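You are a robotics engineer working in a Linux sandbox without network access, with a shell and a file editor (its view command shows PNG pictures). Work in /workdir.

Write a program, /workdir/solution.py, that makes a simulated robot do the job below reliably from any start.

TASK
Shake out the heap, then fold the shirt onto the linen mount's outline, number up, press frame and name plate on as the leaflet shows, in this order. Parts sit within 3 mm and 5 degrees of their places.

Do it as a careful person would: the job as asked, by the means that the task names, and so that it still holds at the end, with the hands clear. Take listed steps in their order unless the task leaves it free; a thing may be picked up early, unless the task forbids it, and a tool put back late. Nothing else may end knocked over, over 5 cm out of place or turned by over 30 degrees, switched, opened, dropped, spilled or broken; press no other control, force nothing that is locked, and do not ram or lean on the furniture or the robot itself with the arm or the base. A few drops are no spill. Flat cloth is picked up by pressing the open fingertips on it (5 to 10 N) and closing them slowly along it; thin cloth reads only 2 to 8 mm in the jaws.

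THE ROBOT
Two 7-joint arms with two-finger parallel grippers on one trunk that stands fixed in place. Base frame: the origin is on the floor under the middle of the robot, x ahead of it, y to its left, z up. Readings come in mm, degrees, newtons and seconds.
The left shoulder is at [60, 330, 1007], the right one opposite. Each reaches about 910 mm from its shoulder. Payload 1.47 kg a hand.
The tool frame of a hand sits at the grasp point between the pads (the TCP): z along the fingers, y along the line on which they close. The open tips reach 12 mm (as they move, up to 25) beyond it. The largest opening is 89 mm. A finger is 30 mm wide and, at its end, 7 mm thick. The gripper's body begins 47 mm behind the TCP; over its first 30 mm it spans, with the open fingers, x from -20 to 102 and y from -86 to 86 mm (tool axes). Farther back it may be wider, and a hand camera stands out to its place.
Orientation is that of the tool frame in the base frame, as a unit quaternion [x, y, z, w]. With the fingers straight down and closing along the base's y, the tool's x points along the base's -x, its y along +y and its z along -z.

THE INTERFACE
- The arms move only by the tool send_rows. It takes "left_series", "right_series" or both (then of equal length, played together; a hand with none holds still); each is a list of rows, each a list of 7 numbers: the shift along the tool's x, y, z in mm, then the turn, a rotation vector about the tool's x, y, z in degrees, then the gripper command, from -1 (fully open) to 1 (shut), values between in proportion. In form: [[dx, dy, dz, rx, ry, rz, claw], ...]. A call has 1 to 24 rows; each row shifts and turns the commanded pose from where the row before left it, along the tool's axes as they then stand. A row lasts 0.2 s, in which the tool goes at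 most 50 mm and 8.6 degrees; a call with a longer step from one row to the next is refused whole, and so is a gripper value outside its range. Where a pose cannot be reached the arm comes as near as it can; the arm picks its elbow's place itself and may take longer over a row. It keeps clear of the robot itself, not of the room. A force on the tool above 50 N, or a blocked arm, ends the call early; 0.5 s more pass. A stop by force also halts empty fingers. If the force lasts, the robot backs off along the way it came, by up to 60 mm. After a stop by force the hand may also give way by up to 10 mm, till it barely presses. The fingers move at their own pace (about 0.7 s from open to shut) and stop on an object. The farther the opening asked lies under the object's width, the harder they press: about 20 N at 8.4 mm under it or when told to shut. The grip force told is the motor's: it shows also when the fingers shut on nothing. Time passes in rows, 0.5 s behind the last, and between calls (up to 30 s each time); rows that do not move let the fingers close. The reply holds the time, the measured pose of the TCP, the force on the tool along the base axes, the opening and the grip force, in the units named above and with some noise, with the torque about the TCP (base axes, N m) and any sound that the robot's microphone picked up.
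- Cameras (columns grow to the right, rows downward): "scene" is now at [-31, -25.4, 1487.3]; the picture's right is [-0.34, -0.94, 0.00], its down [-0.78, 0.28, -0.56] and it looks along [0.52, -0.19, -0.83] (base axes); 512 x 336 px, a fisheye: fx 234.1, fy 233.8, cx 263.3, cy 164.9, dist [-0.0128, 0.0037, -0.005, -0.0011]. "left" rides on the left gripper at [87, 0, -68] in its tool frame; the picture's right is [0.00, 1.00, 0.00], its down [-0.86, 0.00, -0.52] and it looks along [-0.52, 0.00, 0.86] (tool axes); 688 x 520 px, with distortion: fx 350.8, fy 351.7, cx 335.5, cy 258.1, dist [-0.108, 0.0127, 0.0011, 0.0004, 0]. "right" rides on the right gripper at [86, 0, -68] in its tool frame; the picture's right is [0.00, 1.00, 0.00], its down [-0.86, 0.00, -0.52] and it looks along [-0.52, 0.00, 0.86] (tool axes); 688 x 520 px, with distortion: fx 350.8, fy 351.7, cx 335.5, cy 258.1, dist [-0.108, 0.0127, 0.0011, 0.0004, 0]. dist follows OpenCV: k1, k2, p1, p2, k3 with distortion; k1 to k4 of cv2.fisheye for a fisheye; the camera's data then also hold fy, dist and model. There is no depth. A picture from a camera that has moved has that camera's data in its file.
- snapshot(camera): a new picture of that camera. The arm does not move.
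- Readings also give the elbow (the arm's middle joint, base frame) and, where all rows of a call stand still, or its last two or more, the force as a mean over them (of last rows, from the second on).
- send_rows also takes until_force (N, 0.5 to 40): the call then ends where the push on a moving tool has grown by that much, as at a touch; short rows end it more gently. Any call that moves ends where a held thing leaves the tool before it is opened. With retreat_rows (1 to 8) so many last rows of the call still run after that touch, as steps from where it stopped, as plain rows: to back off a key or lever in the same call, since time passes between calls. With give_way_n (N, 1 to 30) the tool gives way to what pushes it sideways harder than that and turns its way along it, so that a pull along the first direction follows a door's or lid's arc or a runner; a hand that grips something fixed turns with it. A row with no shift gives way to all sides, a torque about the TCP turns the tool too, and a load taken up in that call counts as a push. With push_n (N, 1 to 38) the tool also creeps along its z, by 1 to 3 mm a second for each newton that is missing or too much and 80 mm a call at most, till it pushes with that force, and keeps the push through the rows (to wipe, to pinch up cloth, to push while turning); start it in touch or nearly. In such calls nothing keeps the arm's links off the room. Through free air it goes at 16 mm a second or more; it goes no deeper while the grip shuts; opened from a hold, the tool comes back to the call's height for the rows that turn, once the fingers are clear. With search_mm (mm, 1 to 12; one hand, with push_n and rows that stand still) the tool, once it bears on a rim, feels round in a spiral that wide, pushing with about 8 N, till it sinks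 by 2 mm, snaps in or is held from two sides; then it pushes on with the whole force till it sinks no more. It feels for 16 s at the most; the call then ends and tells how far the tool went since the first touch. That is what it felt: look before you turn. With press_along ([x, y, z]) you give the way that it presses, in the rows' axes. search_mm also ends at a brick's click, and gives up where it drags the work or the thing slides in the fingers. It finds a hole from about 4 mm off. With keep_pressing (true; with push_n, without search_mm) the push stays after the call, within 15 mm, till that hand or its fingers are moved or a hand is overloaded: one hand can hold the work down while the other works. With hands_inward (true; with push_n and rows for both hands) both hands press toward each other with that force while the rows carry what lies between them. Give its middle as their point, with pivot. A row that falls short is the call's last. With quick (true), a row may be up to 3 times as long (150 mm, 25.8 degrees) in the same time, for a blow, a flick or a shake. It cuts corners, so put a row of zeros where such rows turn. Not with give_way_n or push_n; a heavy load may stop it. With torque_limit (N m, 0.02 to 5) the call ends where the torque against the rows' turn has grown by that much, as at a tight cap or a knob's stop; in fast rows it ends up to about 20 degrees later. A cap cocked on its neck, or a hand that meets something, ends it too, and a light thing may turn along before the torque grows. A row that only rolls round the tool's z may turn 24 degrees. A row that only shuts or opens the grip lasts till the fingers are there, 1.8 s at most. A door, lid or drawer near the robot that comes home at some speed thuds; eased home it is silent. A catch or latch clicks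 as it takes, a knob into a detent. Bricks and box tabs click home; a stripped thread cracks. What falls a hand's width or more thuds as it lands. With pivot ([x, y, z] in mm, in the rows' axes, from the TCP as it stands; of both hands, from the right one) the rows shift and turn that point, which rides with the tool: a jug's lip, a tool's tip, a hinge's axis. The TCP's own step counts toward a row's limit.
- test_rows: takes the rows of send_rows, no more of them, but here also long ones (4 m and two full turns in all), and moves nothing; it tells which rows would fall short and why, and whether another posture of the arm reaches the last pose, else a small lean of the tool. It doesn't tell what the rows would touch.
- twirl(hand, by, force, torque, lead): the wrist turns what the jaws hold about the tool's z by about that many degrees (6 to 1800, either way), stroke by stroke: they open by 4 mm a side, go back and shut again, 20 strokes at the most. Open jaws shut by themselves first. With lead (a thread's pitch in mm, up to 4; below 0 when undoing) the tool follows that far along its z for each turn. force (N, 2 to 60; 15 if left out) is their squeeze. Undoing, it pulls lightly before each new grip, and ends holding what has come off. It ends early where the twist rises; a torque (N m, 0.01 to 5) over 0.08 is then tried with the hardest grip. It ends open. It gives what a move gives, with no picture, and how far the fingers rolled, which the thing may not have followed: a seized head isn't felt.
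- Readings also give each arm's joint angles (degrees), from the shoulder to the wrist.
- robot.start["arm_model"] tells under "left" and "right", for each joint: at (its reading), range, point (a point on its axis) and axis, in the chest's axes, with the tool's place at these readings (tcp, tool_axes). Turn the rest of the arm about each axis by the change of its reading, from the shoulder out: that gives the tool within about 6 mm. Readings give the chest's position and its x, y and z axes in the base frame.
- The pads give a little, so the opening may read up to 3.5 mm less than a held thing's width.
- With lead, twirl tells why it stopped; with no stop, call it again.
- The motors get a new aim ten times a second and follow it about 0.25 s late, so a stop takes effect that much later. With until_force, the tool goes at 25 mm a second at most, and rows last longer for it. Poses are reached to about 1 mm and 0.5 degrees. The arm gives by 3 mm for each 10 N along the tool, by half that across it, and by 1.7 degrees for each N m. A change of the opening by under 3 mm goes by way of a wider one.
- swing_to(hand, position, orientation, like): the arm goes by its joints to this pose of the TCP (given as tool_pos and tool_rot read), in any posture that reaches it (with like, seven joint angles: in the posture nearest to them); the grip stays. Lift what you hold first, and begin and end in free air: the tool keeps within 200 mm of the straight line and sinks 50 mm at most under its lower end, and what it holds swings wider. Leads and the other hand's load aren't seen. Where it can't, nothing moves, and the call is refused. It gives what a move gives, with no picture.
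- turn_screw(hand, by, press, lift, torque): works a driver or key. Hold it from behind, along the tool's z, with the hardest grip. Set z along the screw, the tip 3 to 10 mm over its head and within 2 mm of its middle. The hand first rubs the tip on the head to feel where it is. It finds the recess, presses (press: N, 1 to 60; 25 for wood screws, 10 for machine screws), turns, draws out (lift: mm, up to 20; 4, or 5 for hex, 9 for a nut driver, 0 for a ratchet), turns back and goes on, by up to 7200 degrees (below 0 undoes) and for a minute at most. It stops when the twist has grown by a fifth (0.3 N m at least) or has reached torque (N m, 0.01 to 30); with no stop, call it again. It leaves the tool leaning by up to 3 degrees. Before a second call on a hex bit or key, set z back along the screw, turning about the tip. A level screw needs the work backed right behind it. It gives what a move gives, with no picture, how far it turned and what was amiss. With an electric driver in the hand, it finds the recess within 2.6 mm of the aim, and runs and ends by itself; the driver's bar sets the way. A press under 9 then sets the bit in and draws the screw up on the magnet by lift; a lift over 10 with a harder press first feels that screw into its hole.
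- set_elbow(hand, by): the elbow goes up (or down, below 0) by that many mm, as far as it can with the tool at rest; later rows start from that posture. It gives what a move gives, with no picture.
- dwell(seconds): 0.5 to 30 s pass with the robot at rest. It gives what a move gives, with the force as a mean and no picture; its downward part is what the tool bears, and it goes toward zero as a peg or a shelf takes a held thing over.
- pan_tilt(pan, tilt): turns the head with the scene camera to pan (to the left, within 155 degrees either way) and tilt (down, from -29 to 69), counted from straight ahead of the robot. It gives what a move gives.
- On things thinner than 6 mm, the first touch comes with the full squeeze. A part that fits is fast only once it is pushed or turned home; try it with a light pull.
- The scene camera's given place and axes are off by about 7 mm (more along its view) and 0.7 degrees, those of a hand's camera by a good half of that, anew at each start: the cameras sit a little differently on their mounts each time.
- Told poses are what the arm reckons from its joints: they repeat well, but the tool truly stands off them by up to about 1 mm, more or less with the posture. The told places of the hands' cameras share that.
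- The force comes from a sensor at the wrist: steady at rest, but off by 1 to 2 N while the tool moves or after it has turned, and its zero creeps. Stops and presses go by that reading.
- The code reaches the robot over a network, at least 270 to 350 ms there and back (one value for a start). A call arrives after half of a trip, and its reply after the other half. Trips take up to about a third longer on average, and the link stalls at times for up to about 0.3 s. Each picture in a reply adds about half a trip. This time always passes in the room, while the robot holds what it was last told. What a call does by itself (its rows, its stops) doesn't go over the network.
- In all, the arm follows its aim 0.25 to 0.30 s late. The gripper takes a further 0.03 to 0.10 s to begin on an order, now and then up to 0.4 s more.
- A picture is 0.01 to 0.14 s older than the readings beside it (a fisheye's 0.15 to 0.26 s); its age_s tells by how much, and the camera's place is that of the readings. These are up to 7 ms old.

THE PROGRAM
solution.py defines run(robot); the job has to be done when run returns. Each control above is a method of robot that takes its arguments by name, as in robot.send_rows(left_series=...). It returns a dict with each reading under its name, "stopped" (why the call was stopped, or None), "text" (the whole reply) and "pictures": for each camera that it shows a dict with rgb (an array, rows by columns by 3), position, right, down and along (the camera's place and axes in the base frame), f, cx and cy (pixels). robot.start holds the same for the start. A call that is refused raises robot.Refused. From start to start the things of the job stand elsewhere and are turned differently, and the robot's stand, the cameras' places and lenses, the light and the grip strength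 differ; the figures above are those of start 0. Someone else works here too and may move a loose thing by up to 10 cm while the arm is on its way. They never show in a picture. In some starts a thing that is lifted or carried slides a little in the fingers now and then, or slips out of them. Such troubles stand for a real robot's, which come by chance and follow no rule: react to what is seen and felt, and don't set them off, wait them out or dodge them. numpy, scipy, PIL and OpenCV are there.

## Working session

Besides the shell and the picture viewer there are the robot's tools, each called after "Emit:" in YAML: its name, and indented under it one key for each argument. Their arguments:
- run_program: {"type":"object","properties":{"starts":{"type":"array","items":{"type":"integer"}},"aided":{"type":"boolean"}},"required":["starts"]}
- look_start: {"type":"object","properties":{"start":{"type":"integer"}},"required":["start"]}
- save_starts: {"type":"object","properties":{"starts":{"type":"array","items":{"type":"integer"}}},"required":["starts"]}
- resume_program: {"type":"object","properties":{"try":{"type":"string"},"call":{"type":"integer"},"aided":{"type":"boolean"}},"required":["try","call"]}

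Start 0 reads:
clock: 0.0
left_tool_pos: [463.0, -0.2, 1035.2]
left_tool_rot: [0.0, 1.0, 0.0, 0.001]
left_force: [0.0, 0.0, 0.0]
left_ft_torque: [0.0, 0.0, 0.0]
left_finger_gap: 89.0
left_finger_force: 0.0
left_joint angles: [24.6, 8.5, 16.1, 95.8, -2.4, 76.0, -138.9]
left_elbow: [139.1, 278.2, 1289.0]
right_tool_pos: [84.8, -622.6, 1005.2]
right_tool_rot: [0.0, 1.0, 0.0, 0.0]
right_force: [0.0, 0.0, 0.0]
right_ft_torque: [0.0, 0.0, 0.0]
right_finger_gap: 89.0
right_finger_force: 0.0
right_joint angles: [-81.9, -36.7, -2.7, 142.9, -1.7, 73.8, 96.4]
right_elbow: [39.1, -198.9, 1273.0]
chest position: [-0.1, 0.0, 1006.9]
chest axes: [[1.0, 0.0004, 0.0], [-0.0004, 1.0, 0.0], [0.0, 0.0, 1.0]]
head pan, tilt: [-19.7, 56.3]
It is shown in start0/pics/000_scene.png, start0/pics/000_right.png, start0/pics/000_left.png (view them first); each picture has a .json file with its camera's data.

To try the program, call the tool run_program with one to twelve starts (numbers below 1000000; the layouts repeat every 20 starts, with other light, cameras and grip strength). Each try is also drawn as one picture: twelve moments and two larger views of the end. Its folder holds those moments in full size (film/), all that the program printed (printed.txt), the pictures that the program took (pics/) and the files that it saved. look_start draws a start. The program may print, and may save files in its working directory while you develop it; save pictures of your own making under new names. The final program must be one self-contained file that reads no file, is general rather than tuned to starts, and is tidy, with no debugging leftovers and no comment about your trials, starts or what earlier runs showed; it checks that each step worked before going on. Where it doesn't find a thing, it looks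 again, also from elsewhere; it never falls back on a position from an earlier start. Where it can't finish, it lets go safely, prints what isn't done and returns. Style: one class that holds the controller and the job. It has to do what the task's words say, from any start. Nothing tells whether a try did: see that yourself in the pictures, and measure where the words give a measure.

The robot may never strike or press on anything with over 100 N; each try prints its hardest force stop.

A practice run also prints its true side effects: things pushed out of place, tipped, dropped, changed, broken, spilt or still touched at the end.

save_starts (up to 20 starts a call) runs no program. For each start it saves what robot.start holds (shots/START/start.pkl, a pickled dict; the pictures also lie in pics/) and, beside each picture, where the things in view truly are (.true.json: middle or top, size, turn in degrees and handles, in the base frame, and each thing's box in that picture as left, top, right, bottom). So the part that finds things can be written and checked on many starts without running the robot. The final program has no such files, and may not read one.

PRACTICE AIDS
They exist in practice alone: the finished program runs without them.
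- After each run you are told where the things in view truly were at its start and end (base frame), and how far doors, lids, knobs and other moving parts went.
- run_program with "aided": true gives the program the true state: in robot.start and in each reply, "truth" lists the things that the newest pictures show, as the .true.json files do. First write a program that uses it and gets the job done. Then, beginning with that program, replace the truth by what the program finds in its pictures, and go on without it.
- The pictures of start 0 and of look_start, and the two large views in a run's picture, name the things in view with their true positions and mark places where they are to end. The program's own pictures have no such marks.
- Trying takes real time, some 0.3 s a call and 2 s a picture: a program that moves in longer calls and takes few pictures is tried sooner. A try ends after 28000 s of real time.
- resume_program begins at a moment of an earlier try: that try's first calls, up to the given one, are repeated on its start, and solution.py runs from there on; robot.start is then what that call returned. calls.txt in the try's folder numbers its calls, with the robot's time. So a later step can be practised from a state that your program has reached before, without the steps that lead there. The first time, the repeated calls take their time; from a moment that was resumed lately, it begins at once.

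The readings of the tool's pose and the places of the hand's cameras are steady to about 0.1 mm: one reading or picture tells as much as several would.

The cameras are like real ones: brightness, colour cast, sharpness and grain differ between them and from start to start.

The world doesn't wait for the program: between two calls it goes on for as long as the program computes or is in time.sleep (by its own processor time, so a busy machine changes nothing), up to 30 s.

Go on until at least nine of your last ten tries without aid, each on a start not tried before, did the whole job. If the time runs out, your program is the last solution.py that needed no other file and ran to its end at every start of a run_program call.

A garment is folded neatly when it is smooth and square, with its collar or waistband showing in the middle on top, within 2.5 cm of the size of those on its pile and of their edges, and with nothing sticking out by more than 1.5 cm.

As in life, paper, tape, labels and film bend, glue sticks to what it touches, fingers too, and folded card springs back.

```bash
cd /workdir; ls -laR . | head -50; cat start0/pics/*.json; nproc; free -g; python3 -V
```

```text
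.:
total 16
drwxr-xr-x  4 agent agent 4096 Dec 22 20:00 .
drwxr-xr-x 22 root  root  4096 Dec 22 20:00 ..
drwxr-xr-x  2 agent agent 4096 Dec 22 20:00 pics
drwxr-xr-x  3 agent agent 4096 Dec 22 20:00 start0

./pics:
total 8
drwxr-xr-x 2 agent agent 4096 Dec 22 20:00 .
drwxr-xr-x 4 agent agent 4096 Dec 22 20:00 ..

./start0:
total 12
drwxr-xr-x 3 agent agent 4096 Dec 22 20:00 .
drwxr-xr-x 4 agent agent 4096 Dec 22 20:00 ..
drwxr-xr-x 2 agent agent 4096 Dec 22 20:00 pics

./start0/pics:
total 1132
drwxr-xr-x 2 agent agent   4096 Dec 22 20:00 .
drwxr-xr-x 3 agent agent   4096 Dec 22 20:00 ..
-rw-r--r-- 1 agent agent    266 Jan  1  1970 000_left.json
-rw-r--r-- 1 agent agent 408537 Jan  1  1970 000_left.png
-rw-r--r-- 1 agent agent    268 Jan  1  1970 000_right.json
-rw-r--r-- 1 agent agent 503628 Jan  1  1970 000_right.png
-rw-r--r-- 1 agent agent    273 Jan  1  1970 000_scene.json
-rw-r--r-- 1 agent agent 222681 Jan  1  1970 000_scene.png
{"position": [376.3, 0.5, 1104.0], "right": [0.001, 1.0, -0.0006], "down": [0.8553, -0.0005, 0.518], "along": [0.518, -0.001, -0.8554], "f": 350.8, "cx": 335.5, "cy": 258.1, "fy": 351.7, "dist": [-0.108, 0.0127, 0.0011, 0.0004, 0], "model": "radial", "age_s": 0.044}{"position": [-0.7, -623.1, 1073.2], "right": [0.0011, 1.0, 0.0005], "down": [0.8557, -0.0011, 0.5176], "along": [0.5176, -0.0, -0.8557], "f": 350.8, "cx": 335.5, "cy": 258.1, "fy": 351.7, "dist": [-0.108, 0.0127, 0.0011, 0.0004, 0], "model": "radial", "age_s": 0.034}{"position": [-31.0, -25.4, 1487.3], "right": [-0.337, -0.9415, 0.0], "down": [-0.7829, 0.2802, -0.5556], "along": [0.5231, -0.1872, -0.8315], "f": 234.1, "cx": 263.3, "cy": 164.9, "fy": 233.8, "dist": [-0.0128, 0.0037, -0.005, -0.0011], "model": "fisheye", "age_s": 0.171}2
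               total        used        free      shared  buff/cache   available
Mem:               3           0           3           0           0           3
Swap:              0           0           0
Python 3.13.15
```

View /workdir/start0/pics/000_scene.png

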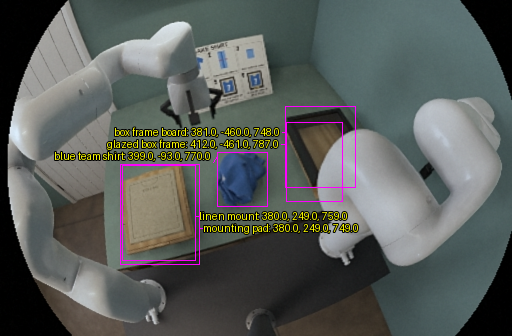

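View /workdir/start0/pics/000_right.png

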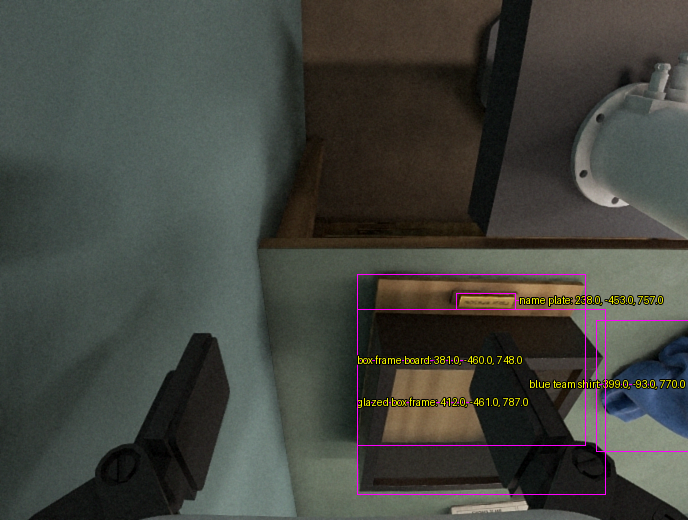

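View /workdir/start0/pics/000_left.png

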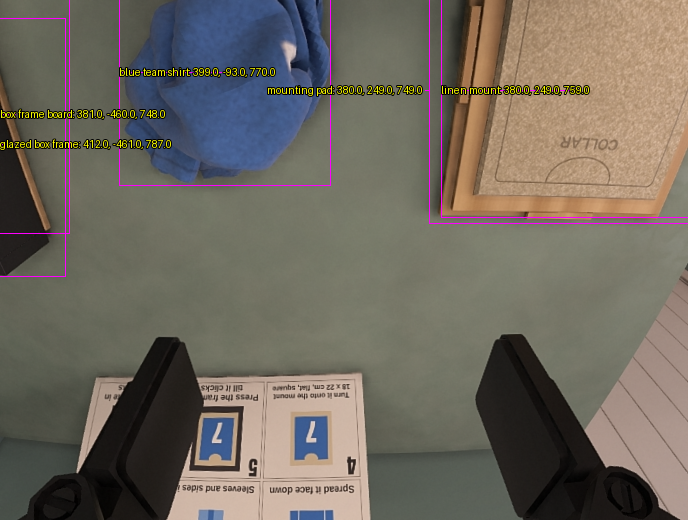

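Emit:
save_starts:
  starts: [0,1,2,3,4,5,6,7,8,9,10,11,12,13,14,15,16,17,18,19]

```text
shots/0: start.pkl, pics/000_scene.true.json, pics/000_right.true.json, pics/000_left.true.json
shots/1: start.pkl, pics/000_scene.true.json, pics/000_right.true.json, pics/000_left.true.json
shots/2: start.pkl, pics/000_scene.true.json, pics/000_right.true.json, pics/000_left.true.json
shots/3: start.pkl, pics/000_scene.true.json, pics/000_right.true.json, pics/000_left.true.json
shots/4: start.pkl, pics/000_scene.true.json, pics/000_right.true.json, pics/000_left.true.json
shots/5: start.pkl, pics/000_scene.true.json, pics/000_right.true.json, pics/000_left.true.json
shots/6: start.pkl, pics/000_scene.true.json, pics/000_right.true.json, pics/000_left.true.json
shots/7: start.pkl, pics/000_scene.true.json, pics/000_right.true.json, pics/000_left.true.json
shots/8: start.pkl, pics/000_scene.true.json, pics/000_right.true.json, pics/000_left.true.json
shots/9: start.pkl, pics/000_scene.true.json, pics/000_right.true.json, pics/000_left.true.json
shots/10: start.pkl, pics/000_scene.true.json, pics/000_right.true.json, pics/000_left.true.json
shots/11: start.pkl, pics/000_scene.true.json, pics/000_right.true.json, pics/000_left.true.json
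shots/12: start.pkl, pics/000_scene.true.json, pics/000_right.true.json, pics/000_left.true.json
shots/13: start.pkl, pics/000_scene.true.json, pics/000_right.true.json, pics/000_left.true.json
shots/14: start.pkl, pics/000_scene.true.json, pics/000_right.true.json, pics/000_left.true.json
shots/15: start.pkl, pics/000_scene.true.json, pics/000_right.true.json, pics/000_left.true.json
shots/16: start.pkl, pics/000_scene.true.json, pics/000_right.true.json, pics/000_left.true.json
shots/17: start.pkl, pics/000_scene.true.json, pics/000_right.true.json, pics/000_left.true.json
shots/18: start.pkl, pics/000_scene.true.json, pics/000_right.true.json, pics/000_left.true.json
shots/19: start.pkl, pics/000_scene.true.json, pics/000_right.true.json, pics/000_left.true.json
```

```bash
cd /workdir; ls -R shots | head -40; cat shots/0/pics/*.true.json; python3 -c "
import pickle
d=pickle.load(open('shots/0/start.pkl','rb'))
for k,v in d.items():
    if k!='pictures': print(k,':',v)
for k,v in d['pictures'].items(): print(k,{a:(b if a!='rgb' else b.shape) for a,b in v.items()})
"; pip list 2>/dev/null
```

```text
shots:
0
1
10
11
12
13
14
15
16
17
18
19
2
3
4
5
6
7
8
9

shots/0:
pics
start.pkl

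shots/0/pics:
000_left.json
000_left.png
000_left.true.json
000_right.json
000_right.png
000_right.true.json
000_scene.json
000_scene.png
000_scene.true.json

shots/1:
pics
start.pkl
{"time_s": 0.0, "things": [{"name": "blue team shirt", "centre": [399.0, -93.0, 770.0], "corners": [[291.0, -92.0, 751.0], [439.0, -207.0, 748.0], [495.0, -137.0, 742.0], [385.0, -5.0, 749.0]], "top_z": 838.0, "own_corners": [[329.0, -101.0, 742.0], [383.0, -95.0, 741.0], [435.0, -195.0, 741.0], [339.0, -18.0, 741.0]], "lies_open": 0.2, "neck": [484.0, -119.0, 744.0], "box": [119, -39, 330, 185]}, {"name": "glazed box frame", "centre": [412.0, -461.0, 787.0], "size": [252.0, 292.0, 72.0], "yaw": -92.0, "tilt": 0, "foot_top_z": [751.0, 823.0], "box": [-38, 18, 65, 276]}, {"name": "name plate", "centre": [238.0, -453.0, 757.0], "size": [66.0, 16.0, 12.0], "yaw": -92.0, "tilt": 0, "foot_top_z": [751.0, 763.0]}, {"name": "linen mount", "centre": [380.0, 249.0, 759.0], "size": [252.0, 292.0, 15.0], "yaw": -90.0, "tilt": 0, "foot_top_z": [752.0, 767.0], "box": [441, -36, 710, 217]}, {"name": "mounting pad", "centre": [380.0, 249.0, 749.0], "size": [272.0, 312.0, 18.0], "yaw": -90.0, "tilt": 0, "foot_top_z": [740.0, 758.0], "box": [429, -37, 710, 223]}, {"name": "box frame board", "centre": [381.0, -460.0, 748.0], "size": [255.0, 325.0, 17.0], "yaw": -92.0, "tilt": 0, "foot_top_z": [740.0, 757.0], "box": [-38, -3, 69, 233]}]}{"time_s": 0.0, "things": [{"name": "blue team shirt", "centre": [399.0, -93.0, 770.0], "corners": [[291.0, -92.0, 751.0], [439.0, -207.0, 748.0], [495.0, -137.0, 742.0], [385.0, -5.0, 749.0]], "top_z": 838.0, "own_corners": [[329.0, -101.0, 742.0], [383.0, -95.0, 741.0], [435.0, -195.0, 741.0], [339.0, -18.0, 741.0]], "lies_open": 0.2, "neck": [484.0, -119.0, 744.0], "box": [596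, 320, 710, 451]}, {"name": "glazed box frame", "centre": [412.0, -461.0, 787.0], "size": [252.0, 292.0, 72.0], "yaw": -92.0, "tilt": 0, "foot_top_z": [751.0, 823.0], "box": [357, 309, 605, 494]}, {"name": "name plate", "centre": [238.0, -453.0, 757.0], "size": [66.0, 16.0, 12.0], "yaw": -92.0, "tilt": 0, "foot_top_z": [751.0, 763.0], "box": [456, 293, 515, 309]}, {"name": "linen mount", "centre": [380.0, 249.0, 759.0], "size": [252.0, 292.0, 15.0], "yaw": -90.0, "tilt": 0, "foot_top_z": [752.0, 767.0]}, {"name": "mounting pad", "centre": [380.0, 249.0, 749.0], "size": [272.0, 312.0, 18.0], "yaw": -90.0, "tilt": 0, "foot_top_z": [740.0, 758.0]}, {"name": "box frame board", "centre": [381.0, -460.0, 748.0], "size": [255.0, 325.0, 17.0], "yaw": -92.0, "tilt": 0, "foot_top_z": [740.0, 757.0], "box": [357, 274, 585, 445]}]}{"time_s": 0.0, "things": [{"name": "blue team shirt", "centre": [399.0, -93.0, 770.0], "corners": [[291.0, -92.0, 751.0], [439.0, -207.0, 748.0], [495.0, -137.0, 742.0], [385.0, -5.0, 749.0]], "top_z": 838.0, "own_corners": [[329.0, -101.0, 742.0], [383.0, -95.0, 741.0], [435.0, -195.0, 741.0], [339.0, -18.0, 741.0]], "lies_open": 0.2, "neck": [484.0, -119.0, 744.0], "box": [217, 152, 267, 206]}, {"name": "glazed box frame", "centre": [412.0, -461.0, 787.0], "size": [252.0, 292.0, 72.0], "yaw": -92.0, "tilt": 0, "foot_top_z": [751.0, 823.0], "box": [285, 106, 355, 187]}, {"name": "name plate", "centre": [238.0, -453.0, 757.0], "size": [66.0, 16.0, 12.0], "yaw": -92.0, "tilt": 0, "foot_top_z": [751.0, 763.0]}, {"name": "linen mount", "centre": [380.0, 249.0, 759.0], "size": [252.0, 292.0, 15.0], "yaw": -90.0, "tilt": 0, "foot_top_z": [752.0, 767.0], "box": [122, 165, 195, 260]}, {"name": "mounting pad", "centre": [380.0, 249.0, 749.0], "size": [272.0, 312.0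, 18.0], "yaw": -90.0, "tilt": 0, "foot_top_z": [740.0, 758.0], "box": [120, 164, 199, 264]}, {"name": "box frame board", "centre": [381.0, -460.0, 748.0], "size": [255.0, 325.0, 17.0], "yaw": -92.0, "tilt": 0, "foot_top_z": [740.0, 757.0], "box": [286, 122, 342, 201]}]}stopped : None
text : clock: 0.0
left_tool_pos: [463.0, -0.2, 1035.2]
left_tool_rot: [0.0, 1.0, 0.0, 0.001]
left_force: [0.0, 0.0, 0.0]
left_ft_torque: [0.0, 0.0, 0.0]
left_finger_gap: 89.0
left_finger_force: 0.0
left_joint angles: [24.6, 8.5, 16.1, 95.8, -2.4, 76.0, -138.9]
left_elbow: [139.1, 278.2, 1289.0]
right_tool_pos: [84.8, -622.6, 1005.2]
right_tool_rot: [0.0, 1.0, 0.0, 0.0]
right_force: [0.0, 0.0, 0.0]
right_ft_torque: [0.0, 0.0, 0.0]
right_finger_gap: 89.0
right_finger_force: 0.0
right_joint angles: [-81.9, -36.7, -2.7, 142.9, -1.7, 73.8, 96.4]
right_elbow: [39.1, -198.9, 1273.0]
chest position: [-0.1, 0.0, 1006.9]
chest axes: [[1.0, 0.0004, 0.0], [-0.0004, 1.0, 0.0], [0.0, 0.0, 1.0]]
head pan, tilt: [-19.7, 56.3]
clock : 0.0
left_tool_pos : [463.0, -0.2, 1035.2]
left_tool_rot : [0.0, 1.0, 0.0, 0.001]
left_force : [0.0, 0.0, 0.0]
left_ft_torque : [0.0, 0.0, 0.0]
left_finger_gap : 89.0
left_finger_force : 0.0
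left_joint angles : [24.6, 8.5, 16.1, 95.8, -2.4, 76.0, -138.9]
left_elbow : [139.1, 278.2, 1289.0]
right_tool_pos : [84.8, -622.6, 1005.2]
right_tool_rot : [0.0, 1.0, 0.0, 0.0]
right_force : [0.0, 0.0, 0.0]
right_ft_torque : [0.0, 0.0, 0.0]
right_finger_gap : 89.0
right_finger_force : 0.0
right_joint angles : [-81.9, -36.7, -2.7, 142.9, -1.7, 73.8, 96.4]
right_elbow : [39.1, -198.9, 1273.0]
chest position : [-0.1, 0.0, 1006.9]
chest axes : [[1.0, 0.0004, 0.0], [-0.0004, 1.0, 0.0], [0.0, 0.0, 1.0]]
head pan, tilt : [-19.7, 56.3]
arm_model : {'left': {'at': [24.62, 8.51, 16.06, 95.8, -2.43, 75.98, -138.9], 'range': [[-175.0, 175.0], [-116.0, 118.0], [-175.0, 175.0], [-3.0, 181.0], [-175.0, 175.0], [-95.0, 178.0], [-175.0, 175.0]], 'point': [[60.0, 330.0, 0.0], [60.0, 330.0, 0.0], [99.4, 311.9, 289.8], [138.7, 278.0, 282.3], [405.5, 49.7, 274.8], [405.5, 49.7, 274.8], [462.8, -0.3, 177.9]], 'axis': [[0.0, 0.0, -1.0], [0.4165, 0.9091, 0.0], [-0.1345, 0.0616, -0.989], [0.6489, 0.7597, -0.0409], [-0.7314, 0.6378, 0.2414], [0.6572, 0.7537, 0.0003], [-0.0009, 0.0005, 1.0]], 'slides': [False, False, False, False, False, False, False], 'tcp': [463.0, -0.4, 28.1], 'tool_axes': [[-1.0, -0.0001, -0.0009], [-0.0001, 1.0, -0.0005], [0.0009, -0.0005, -1.0]]}, 'right': {'at': [-81.88, -36.7, -2.66, 142.9, -1.66, 73.78, 96.44], 'range': [[-175.0, 175.0], [-116.0, 118.0], [-175.0, 175.0], [-3.0, 181.0], [-175.0, 175.0], [-95.0, 178.0], [-175.0, 175.0]], 'point': [[60.0, -330.0, 0.0], [60.0, -330.0, 0.0], [35.3, -156.7, 234.9], [38.8, -198.6, 266.3], [76.0, -547.2, 244.9], [76.0, -547.2, 244.9], [84.5, -622.7, 147.9]], 'axis': [[0.0, 0.0, 1.0], [0.99, 0.1412, 0.0], [-0.0844, 0.5916, 0.8018], [0.9942, 0.1043, 0.0277], [0.1079, -0.9541, -0.2795], [0.9937, 0.1123, 0.0], [-0.0001, 0.0001, -1.0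]], 'slides': [False, False, False, False, False, False, False], 'tcp': [84.5, -622.7, -1.9], 'tool_axes': [[-1.0, -0.0001, 0.0001], [-0.0001, 1.0, 0.0001], [-0.0001, 0.0001, -1.0]]}}
scene {'position': array([ -31. ,  -25.4, 1487.3]), 'right': array([-0.337 , -0.9415,  0.    ]), 'down': array([-0.7829,  0.2802, -0.5556]), 'along': array([ 0.5231, -0.1872, -0.8315]), 'f': 234.1, 'cx': 263.3, 'cy': 164.9, 'fy': 233.8, 'dist': array([-0.0128,  0.0037, -0.005 , -0.0011]), 'model': 'fisheye', 'age_s': 0.171, 'rgb': (336, 512, 3)}
right {'position': array([-7.0000e-01, -6.2310e+02,  1.0732e+03]), 'right': array([1.1e-03, 1.0e+00, 5.0e-04]), 'down': array([ 0.8557, -0.0011,  0.5176]), 'along': array([ 0.5176, -0.    , -0.8557]), 'f': 350.8, 'cx': 335.5, 'cy': 258.1, 'fy': 351.7, 'dist': array([-0.108 ,  0.0127,  0.0011,  0.0004,  0.    ]), 'model': 'radial', 'age_s': 0.034, 'rgb': (520, 688, 3)}
left {'position': array([3.763e+02, 5.000e-01, 1.104e+03]), 'right': array([ 1.e-03,  1.e+00, -6.e-04]), 'down': array([ 8.553e-01, -5.000e-04,  5.180e-01]), 'along': array([ 0.518 , -0.001 , -0.8554]), 'f': 350.8, 'cx': 335.5, 'cy': 258.1, 'fy': 351.7, 'dist': array([-0.108 ,  0.0127,  0.0011,  0.0004,  0.    ]), 'model': 'radial', 'age_s': 0.044, 'rgb': (520, 688, 3)}
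```

```bash
cd /workdir; python3 -c "
import pickle,json,glob
import numpy as np, cv2
for s in range(20):
    T={}
    for c in ['scene','left','right']:
        for t in json.load(open(f'shots/{s}/pics/000_{c}.true.json'))['things']: T[t['name']]=t
    d=pickle.load(open(f'shots/{s}/start.pkl','rb'))
    print(s,'L',d['left_tool_pos'],'R',d['right_tool_pos'],d['head pan, tilt'],d['chest position'])
    for k,t in T.items():
        print('   ',k,t['centre'],t.get('size'),t.get('yaw'),t.get('foot_top_z'),t.get('top_z'),t.get('lies_open'))
ims=[pickle.load(open(f'shots/{s}/start.pkl','rb'))['pictures']['scene']['rgb'] for s in range(20)]
for k in range(2):
    g=np.vstack([np.hstack(ims[k*9+r*3:k*9+r*3+3]) for r in range(3)])
    cv2.imwrite(f'/tmp/g{k}.png',g[:,:,::-1])
import scipy; print(np.__version__,scipy.__version__,cv2.__version__)
"; which gcc g++ cc; python3 -c "import mujoco" ; python3 -c "import matplotlib"
```

```text
0 L [463.0, -0.2, 1035.2] R [84.8, -622.6, 1005.2] [-19.7, 56.3] [-0.1, 0.0, 1006.9]
    blue team shirt [399.0, -93.0, 770.0] None None None 838.0 0.2
    glazed box frame [412.0, -461.0, 787.0] [252.0, 292.0, 72.0] -92.0 [751.0, 823.0] None None
    name plate [238.0, -453.0, 757.0] [66.0, 16.0, 12.0] -92.0 [751.0, 763.0] None None
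    linen mount [380.0, 249.0, 759.0] [252.0, 292.0, 15.0] -90.0 [752.0, 767.0] None None
    mounting pad [380.0, 249.0, 749.0] [272.0, 312.0, 18.0] -90.0 [740.0, 758.0] None None
    box frame board [381.0, -460.0, 748.0] [255.0, 325.0, 17.0] -92.0 [740.0, 757.0] None None
1 L [462.7, -8.3, 1101.8] R [81.5, -622.9, 1053.3] [-5.0, 44.0] [-0.1, 0.0, 1007.1]
    blue team shirt [399.0, -93.0, 770.0] None None None 838.0 0.2
    glazed box frame [415.0, -471.0, 787.0] [252.0, 292.0, 72.0] -90.0 [751.0, 823.0] None None
    name plate [241.0, -470.0, 757.0] [66.0, 16.0, 12.0] -90.0 [751.0, 763.0] None None
    linen mount [380.0, 249.0, 759.0] [252.0, 292.0, 15.0] -90.0 [752.0, 767.0] None None
    mounting pad [380.0, 249.0, 749.0] [272.0, 312.0, 18.0] -90.0 [740.0, 758.0] None None
2 L [462.0, -24.0, 1016.0] R [78.5, -622.9, 1067.0] [-21.9, 56.5] [-0.0, 0.1, 1007.1]
    blue team shirt [382.0, -118.0, 770.0] None None None 838.0 0.2
    glazed box frame [424.0, -459.0, 787.0] [252.0, 292.0, 72.0] -92.0 [751.0, 823.0] None None
    name plate [250.0, -451.0, 757.0] [66.0, 16.0, 12.0] -92.0 [751.0, 763.0] None None
    linen mount [380.0, 249.0, 759.0] [252.0, 292.0, 15.0] -90.0 [752.0, 767.0] None None
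    mounting pad [380.0, 249.0, 749.0] [272.0, 312.0, 18.0] -90.0 [740.0, 758.0] None None
3 L [462.1, -13.8, 1014.9] R [79.1, -623.0, 1046.6] [-16.3, 53.6] [-0.0, 0.0, 1007.0]
    blue team shirt [399.0, -93.0, 770.0] None None None 838.0 0.2
    glazed box frame [411.0, -470.0, 787.0] [252.0, 292.0, 72.0] -85.0 [751.0, 823.0] None None
    name plate [237.0, -486.0, 757.0] [66.0, 16.0, 12.0] -85.0 [751.0, 763.0] None None
    linen mount [380.0, 249.0, 759.0] [252.0, 292.0, 15.0] -90.0 [752.0, 767.0] None None
    mounting pad [380.0, 249.0, 749.0] [272.0, 312.0, 18.0] -90.0 [740.0, 758.0] None None
    box frame board [380.0, -473.0, 748.0] [255.0, 325.0, 17.0] -85.0 [740.0, 757.0] None None
4 L [462.9, 13.5, 1039.0] R [78.8, -623.2, 1057.3] [-26.4, 65.6] [0.0, 0.1, 1007.0]
    blue team shirt [398.0, -93.0, 770.0] None None None 838.0 0.2
    glazed box frame [416.0, -487.0, 787.0] [252.0, 292.0, 72.0] -93.0 [751.0, 823.0] None None
    name plate [242.0, -478.0, 757.0] [66.0, 16.0, 12.0] -93.0 [751.0, 763.0] None None
    linen mount [380.0, 249.0, 759.0] [252.0, 292.0, 15.0] -90.0 [752.0, 767.0] None None
    mounting pad [380.0, 249.0, 749.0] [272.0, 312.0, 18.0] -90.0 [740.0, 758.0] None None
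5 L [389.6, -43.5, 1076.7] R [66.4, -623.7, 1104.3] [-22.9, 51.1] [-0.2, -0.2, 1007.0]
    blue team shirt [399.0, -193.0, 770.0] None None None 838.0 0.2
    glazed box frame [414.0, -541.0, 787.0] [252.0, 292.0, 72.0] -80.0 [751.0, 823.0] None None
    name plate [243.0, -570.0, 757.0] [66.0, 16.0, 12.0] -80.0 [751.0, 763.0] None None
    linen mount [380.0, 149.0, 759.0] [252.0, 292.0, 15.0] -90.0 [752.0, 767.0] None None
    mounting pad [380.0, 149.0, 749.0] [272.0, 312.0, 18.0] -90.0 [740.0, 758.0] None None
6 L [455.2, -84.0, 1017.3] R [65.8, -623.6, 1087.9] [-19.7, 59.6] [-0.2, -0.0, 1007.1]
    blue team shirt [381.0, -219.0, 770.0] None None None 838.0 0.2
    glazed box frame [406.0, -532.0, 787.0] [252.0, 292.0, 72.0] -92.0 [751.0, 823.0] None None
    name plate [232.0, -525.0, 757.0] [66.0, 16.0, 12.0] -92.0 [751.0, 763.0] None None
    linen mount [380.0, 149.0, 759.0] [252.0, 292.0, 15.0] -90.0 [752.0, 767.0] None None
    mounting pad [380.0, 149.0, 749.0] [272.0, 312.0, 18.0] -90.0 [740.0, 758.0] None None
7 L [387.6, -55.5, 1071.5] R [66.4, -623.6, 1000.8] [-31.2, 41.3] [-0.1, -0.0, 1006.9]
    blue team shirt [398.0, -193.0, 770.0] None None None 838.0 0.2
    glazed box frame [416.0, -560.0, 787.0] [252.0, 292.0, 72.0] -92.0 [751.0, 823.0] None None
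    name plate [242.0, -554.0, 757.0] [66.0, 16.0, 12.0] -92.0 [751.0, 763.0] None None
    linen mount [380.0, 149.0, 759.0] [252.0, 292.0, 15.0] -90.0 [752.0, 767.0] None None
    mounting pad [380.0, 149.0, 749.0] [272.0, 312.0, 18.0] -90.0 [740.0, 758.0] None None
    box frame board [385.0, -559.0, 748.0] [255.0, 325.0, 17.0] -92.0 [740.0, 757.0] None None
8 L [497.9, 1.4, 1017.0] R [72.2, -623.5, 1110.4] [-41.9, 68.8] [-0.2, 0.1, 1007.1]
    blue team shirt [382.0, -118.0, 770.0] None None None 838.0 0.2
    glazed box frame [411.0, -479.0, 787.0] [252.0, 292.0, 72.0] -93.0 [751.0, 823.0] None None
    name plate [237.0, -471.0, 757.0] [66.0, 16.0, 12.0] -93.0 [751.0, 763.0] None None
    linen mount [380.0, 249.0, 759.0] [252.0, 292.0, 15.0] -90.0 [752.0, 767.0] None None
    mounting pad [380.0, 249.0, 749.0] [272.0, 312.0, 18.0] -90.0 [740.0, 758.0] None None
9 L [390.6, -28.9, 1073.1] R [84.0, -622.4, 1017.6] [-6.0, 63.1] [0.1, -0.1, 1006.7]
    blue team shirt [382.0, -118.0, 770.0] None None None 838.0 0.2
    glazed box frame [420.0, -423.0, 787.0] [252.0, 292.0, 72.0] -82.0 [751.0, 823.0] None None
    name plate [248.0, -446.0, 757.0] [66.0, 16.0, 12.0] -82.0 [751.0, 763.0] None None
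    linen mount [380.0, 249.0, 759.0] [252.0, 292.0, 15.0] -90.0 [752.0, 767.0] None None
    mounting pad [380.0, 249.0, 749.0] [272.0, 312.0, 18.0] -90.0 [740.0, 758.0] None None
10 L [460.7, -44.9, 980.1] R [73.1, -623.3, 1067.2] [-17.8, 50.1] [0.0, 0.0, 1007.0]
    blue team shirt [381.0, -119.0, 770.0] None None None 838.0 0.2
    glazed box frame [419.0, -470.0, 787.0] [252.0, 292.0, 72.0] -88.0 [751.0, 823.0] None None
    name plate [245.0, -476.0, 757.0] [66.0, 16.0, 12.0] -88.0 [751.0, 763.0] None None
    linen mount [380.0, 249.0, 759.0] [252.0, 292.0, 15.0] -90.0 [752.0, 767.0] None None
    mounting pad [380.0, 249.0, 749.0] [272.0, 312.0, 18.0] -90.0 [740.0, 758.0] None None
    shirt leaflet [883.0, -44.0, 873.0] [420.0, 193.0, 265.0] -96.0 [740.0, 1005.0] None None
11 L [462.1, -25.0, 1001.4] R [83.2, -622.8, 1061.6] [-22.1, 55.5] [0.1, -0.0, 1007.0]
    blue team shirt [382.0, -118.0, 770.0] None None None 838.0 0.2
    glazed box frame [407.0, -440.0, 787.0] [252.0, 292.0, 72.0] -97.0 [751.0, 823.0] None None
    name plate [234.0, -419.0, 757.0] [66.0, 16.0, 12.0] -97.0 [751.0, 763.0] None None
    linen mount [380.0, 249.0, 759.0] [252.0, 292.0, 15.0] -90.0 [752.0, 767.0] None None
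    mounting pad [380.0, 249.0, 749.0] [272.0, 312.0, 18.0] -90.0 [740.0, 758.0] None None
12 L [462.9, -3.7, 1000.4] R [77.3, -623.4, 1040.7] [-12.5, 62.6] [-0.1, -0.1, 1006.9]
    blue team shirt [399.0, -93.0, 770.0] None None None 838.0 0.2
    glazed box frame [410.0, -483.0, 787.0] [252.0, 292.0, 72.0] -88.0 [751.0, 823.0] None None
    name plate [236.0, -491.0, 757.0] [66.0, 16.0, 12.0] -88.0 [751.0, 763.0] None None
    linen mount [380.0, 249.0, 759.0] [252.0, 292.0, 15.0] -90.0 [752.0, 767.0] None None
    mounting pad [380.0, 249.0, 749.0] [272.0, 312.0, 18.0] -90.0 [740.0, 758.0] None None
    box frame board [379.0, -485.0, 748.0] [255.0, 325.0, 17.0] -88.0 [740.0, 757.0] None None
13 L [386.1, -66.3, 1085.4] R [311.7, -473.1, 1084.9] [-23.8, 65.7] [0.1, 0.0, 1006.9]
    blue team shirt [399.0, -193.0, 770.0] None None None 838.0 0.2
    glazed box frame [414.0, -506.0, 787.0] [252.0, 292.0, 72.0] -85.0 [751.0, 823.0] None None
    name plate [240.0, -520.0, 757.0] [66.0, 16.0, 12.0] -85.0 [751.0, 763.0] None None
    box frame board [383.0, -508.0, 748.0] [255.0, 325.0, 17.0] -85.0 [740.0, 757.0] None None
    linen mount [380.0, 149.0, 759.0] [252.0, 292.0, 15.0] -90.0 [752.0, 767.0] None None
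    mounting pad [380.0, 149.0, 749.0] [272.0, 312.0, 18.0] -90.0 [740.0, 758.0] None None
14 L [384.1, -77.4, 1109.7] R [65.9, -623.8, 1050.4] [-24.9, 54.5] [-0.0, -0.1, 1007.0]
    blue team shirt [398.0, -193.0, 770.0] None None None 838.0 0.2
    glazed box frame [410.0, -510.0, 787.0] [252.0, 292.0, 72.0] -96.0 [751.0, 823.0] None None
    name plate [237.0, -493.0, 757.0] [66.0, 16.0, 12.0] -96.0 [751.0, 763.0] None None
    linen mount [380.0, 149.0, 759.0] [252.0, 292.0, 15.0] -90.0 [752.0, 767.0] None None
    mounting pad [380.0, 149.0, 749.0] [272.0, 312.0, 18.0] -90.0 [740.0, 758.0] None None
15 L [462.7, 12.4, 1084.3] R [79.4, -623.2, 1092.6] [-19.9, 61.1] [-0.1, 0.1, 1007.0]
    blue team shirt [398.0, -93.0, 770.0] None None None 838.0 0.2
    glazed box frame [406.0, -470.0, 787.0] [252.0, 292.0, 72.0] -88.0 [751.0, 823.0] None None
    name plate [232.0, -477.0, 757.0] [66.0, 16.0, 12.0] -88.0 [751.0, 763.0] None None
    linen mount [380.0, 249.0, 759.0] [252.0, 292.0, 15.0] -90.0 [752.0, 767.0] None None
    mounting pad [380.0, 249.0, 749.0] [272.0, 312.0, 18.0] -90.0 [740.0, 758.0] None None
16 L [496.3, 69.7, 980.3] R [398.7, -234.8, 1088.1] [13.7, 54.0] [0.0, -0.2, 1007.0]
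    blue team shirt [381.0, -18.0, 770.0] None None None 838.0 0.2
    glazed box frame [421.0, -324.0, 787.0] [252.0, 292.0, 72.0] -97.0 [751.0, 823.0] None None
    name plate [248.0, -303.0, 757.0] [66.0, 16.0, 12.0] -97.0 [751.0, 763.0] None None
    box frame board [390.0, -321.0, 748.0] [255.0, 325.0, 17.0] -97.0 [740.0, 757.0] None None
    linen mount [380.0, 349.0, 759.0] [252.0, 292.0, 15.0] -90.0 [752.0, 767.0] None None
    mounting pad [380.0, 349.0, 749.0] [272.0, 312.0, 18.0] -90.0 [740.0, 758.0] None None
    shirt leaflet [889.0, -31.0, 873.0] [420.0, 193.0, 265.0] -91.0 [740.0, 1005.0] None None
17 L [461.4, -31.4, 980.3] R [78.8, -623.3, 1060.6] [-26.7, 57.8] [-0.1, 0.0, 1006.9]
    blue team shirt [398.0, -93.0, 770.0] None None None 838.0 0.2
    glazed box frame [406.0, -473.0, 787.0] [252.0, 292.0, 72.0] -88.0 [751.0, 823.0] None None
    name plate [232.0, -478.0, 757.0] [66.0, 16.0, 12.0] -88.0 [751.0, 763.0] None None
    linen mount [380.0, 249.0, 759.0] [252.0, 292.0, 15.0] -90.0 [752.0, 767.0] None None
    mounting pad [380.0, 249.0, 749.0] [272.0, 312.0, 18.0] -90.0 [740.0, 758.0] None None
18 L [388.3, -50.3, 1085.7] R [82.5, -622.6, 1105.0] [-28.8, 59.8] [-0.1, 0.1, 1006.8]
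    blue team shirt [398.0, -93.0, 770.0] None None None 838.0 0.2
    glazed box frame [409.0, -459.0, 787.0] [252.0, 292.0, 72.0] -87.0 [751.0, 823.0] None None
    name plate [235.0, -468.0, 757.0] [66.0, 16.0, 12.0] -87.0 [751.0, 763.0] None None
    linen mount [380.0, 249.0, 759.0] [252.0, 292.0, 15.0] -90.0 [752.0, 767.0] None None
19 L [463.1, -1.6, 1066.0] R [66.7, -623.7, 1082.1] [-12.9, 61.2] [-0.1, 0.1, 1007.0]
    blue team shirt [382.0, -218.0, 770.0] None None None 838.0 0.2
    glazed box frame [407.0, -532.0, 787.0] [252.0, 292.0, 72.0] -96.0 [751.0, 823.0] None None
    name plate [234.0, -513.0, 757.0] [66.0, 16.0, 12.0] -96.0 [751.0, 763.0] None None
    linen mount [380.0, 149.0, 759.0] [252.0, 292.0, 15.0] -90.0 [752.0, 767.0] None None
    mounting pad [380.0, 149.0, 749.0] [272.0, 312.0, 18.0] -90.0 [740.0, 758.0] None None
2.3.5 1.16.1 4.12.0which: no gcc in (/usr/local/sbin:/usr/local/bin:/usr/sbin:/usr/bin:/sbin:/bin)
which: no g++ in (/usr/local/sbin:/usr/local/bin:/usr/sbin:/usr/bin:/sbin:/bin)
which: no cc in (/usr/local/sbin:/usr/local/bin:/usr/sbin:/usr/bin:/sbin:/bin)
Traceback (most recent call last):
  File "<string>", line 1, in <module>
    import matplotlib
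ModuleNotFoundError: No module named 'matplotlib'
```

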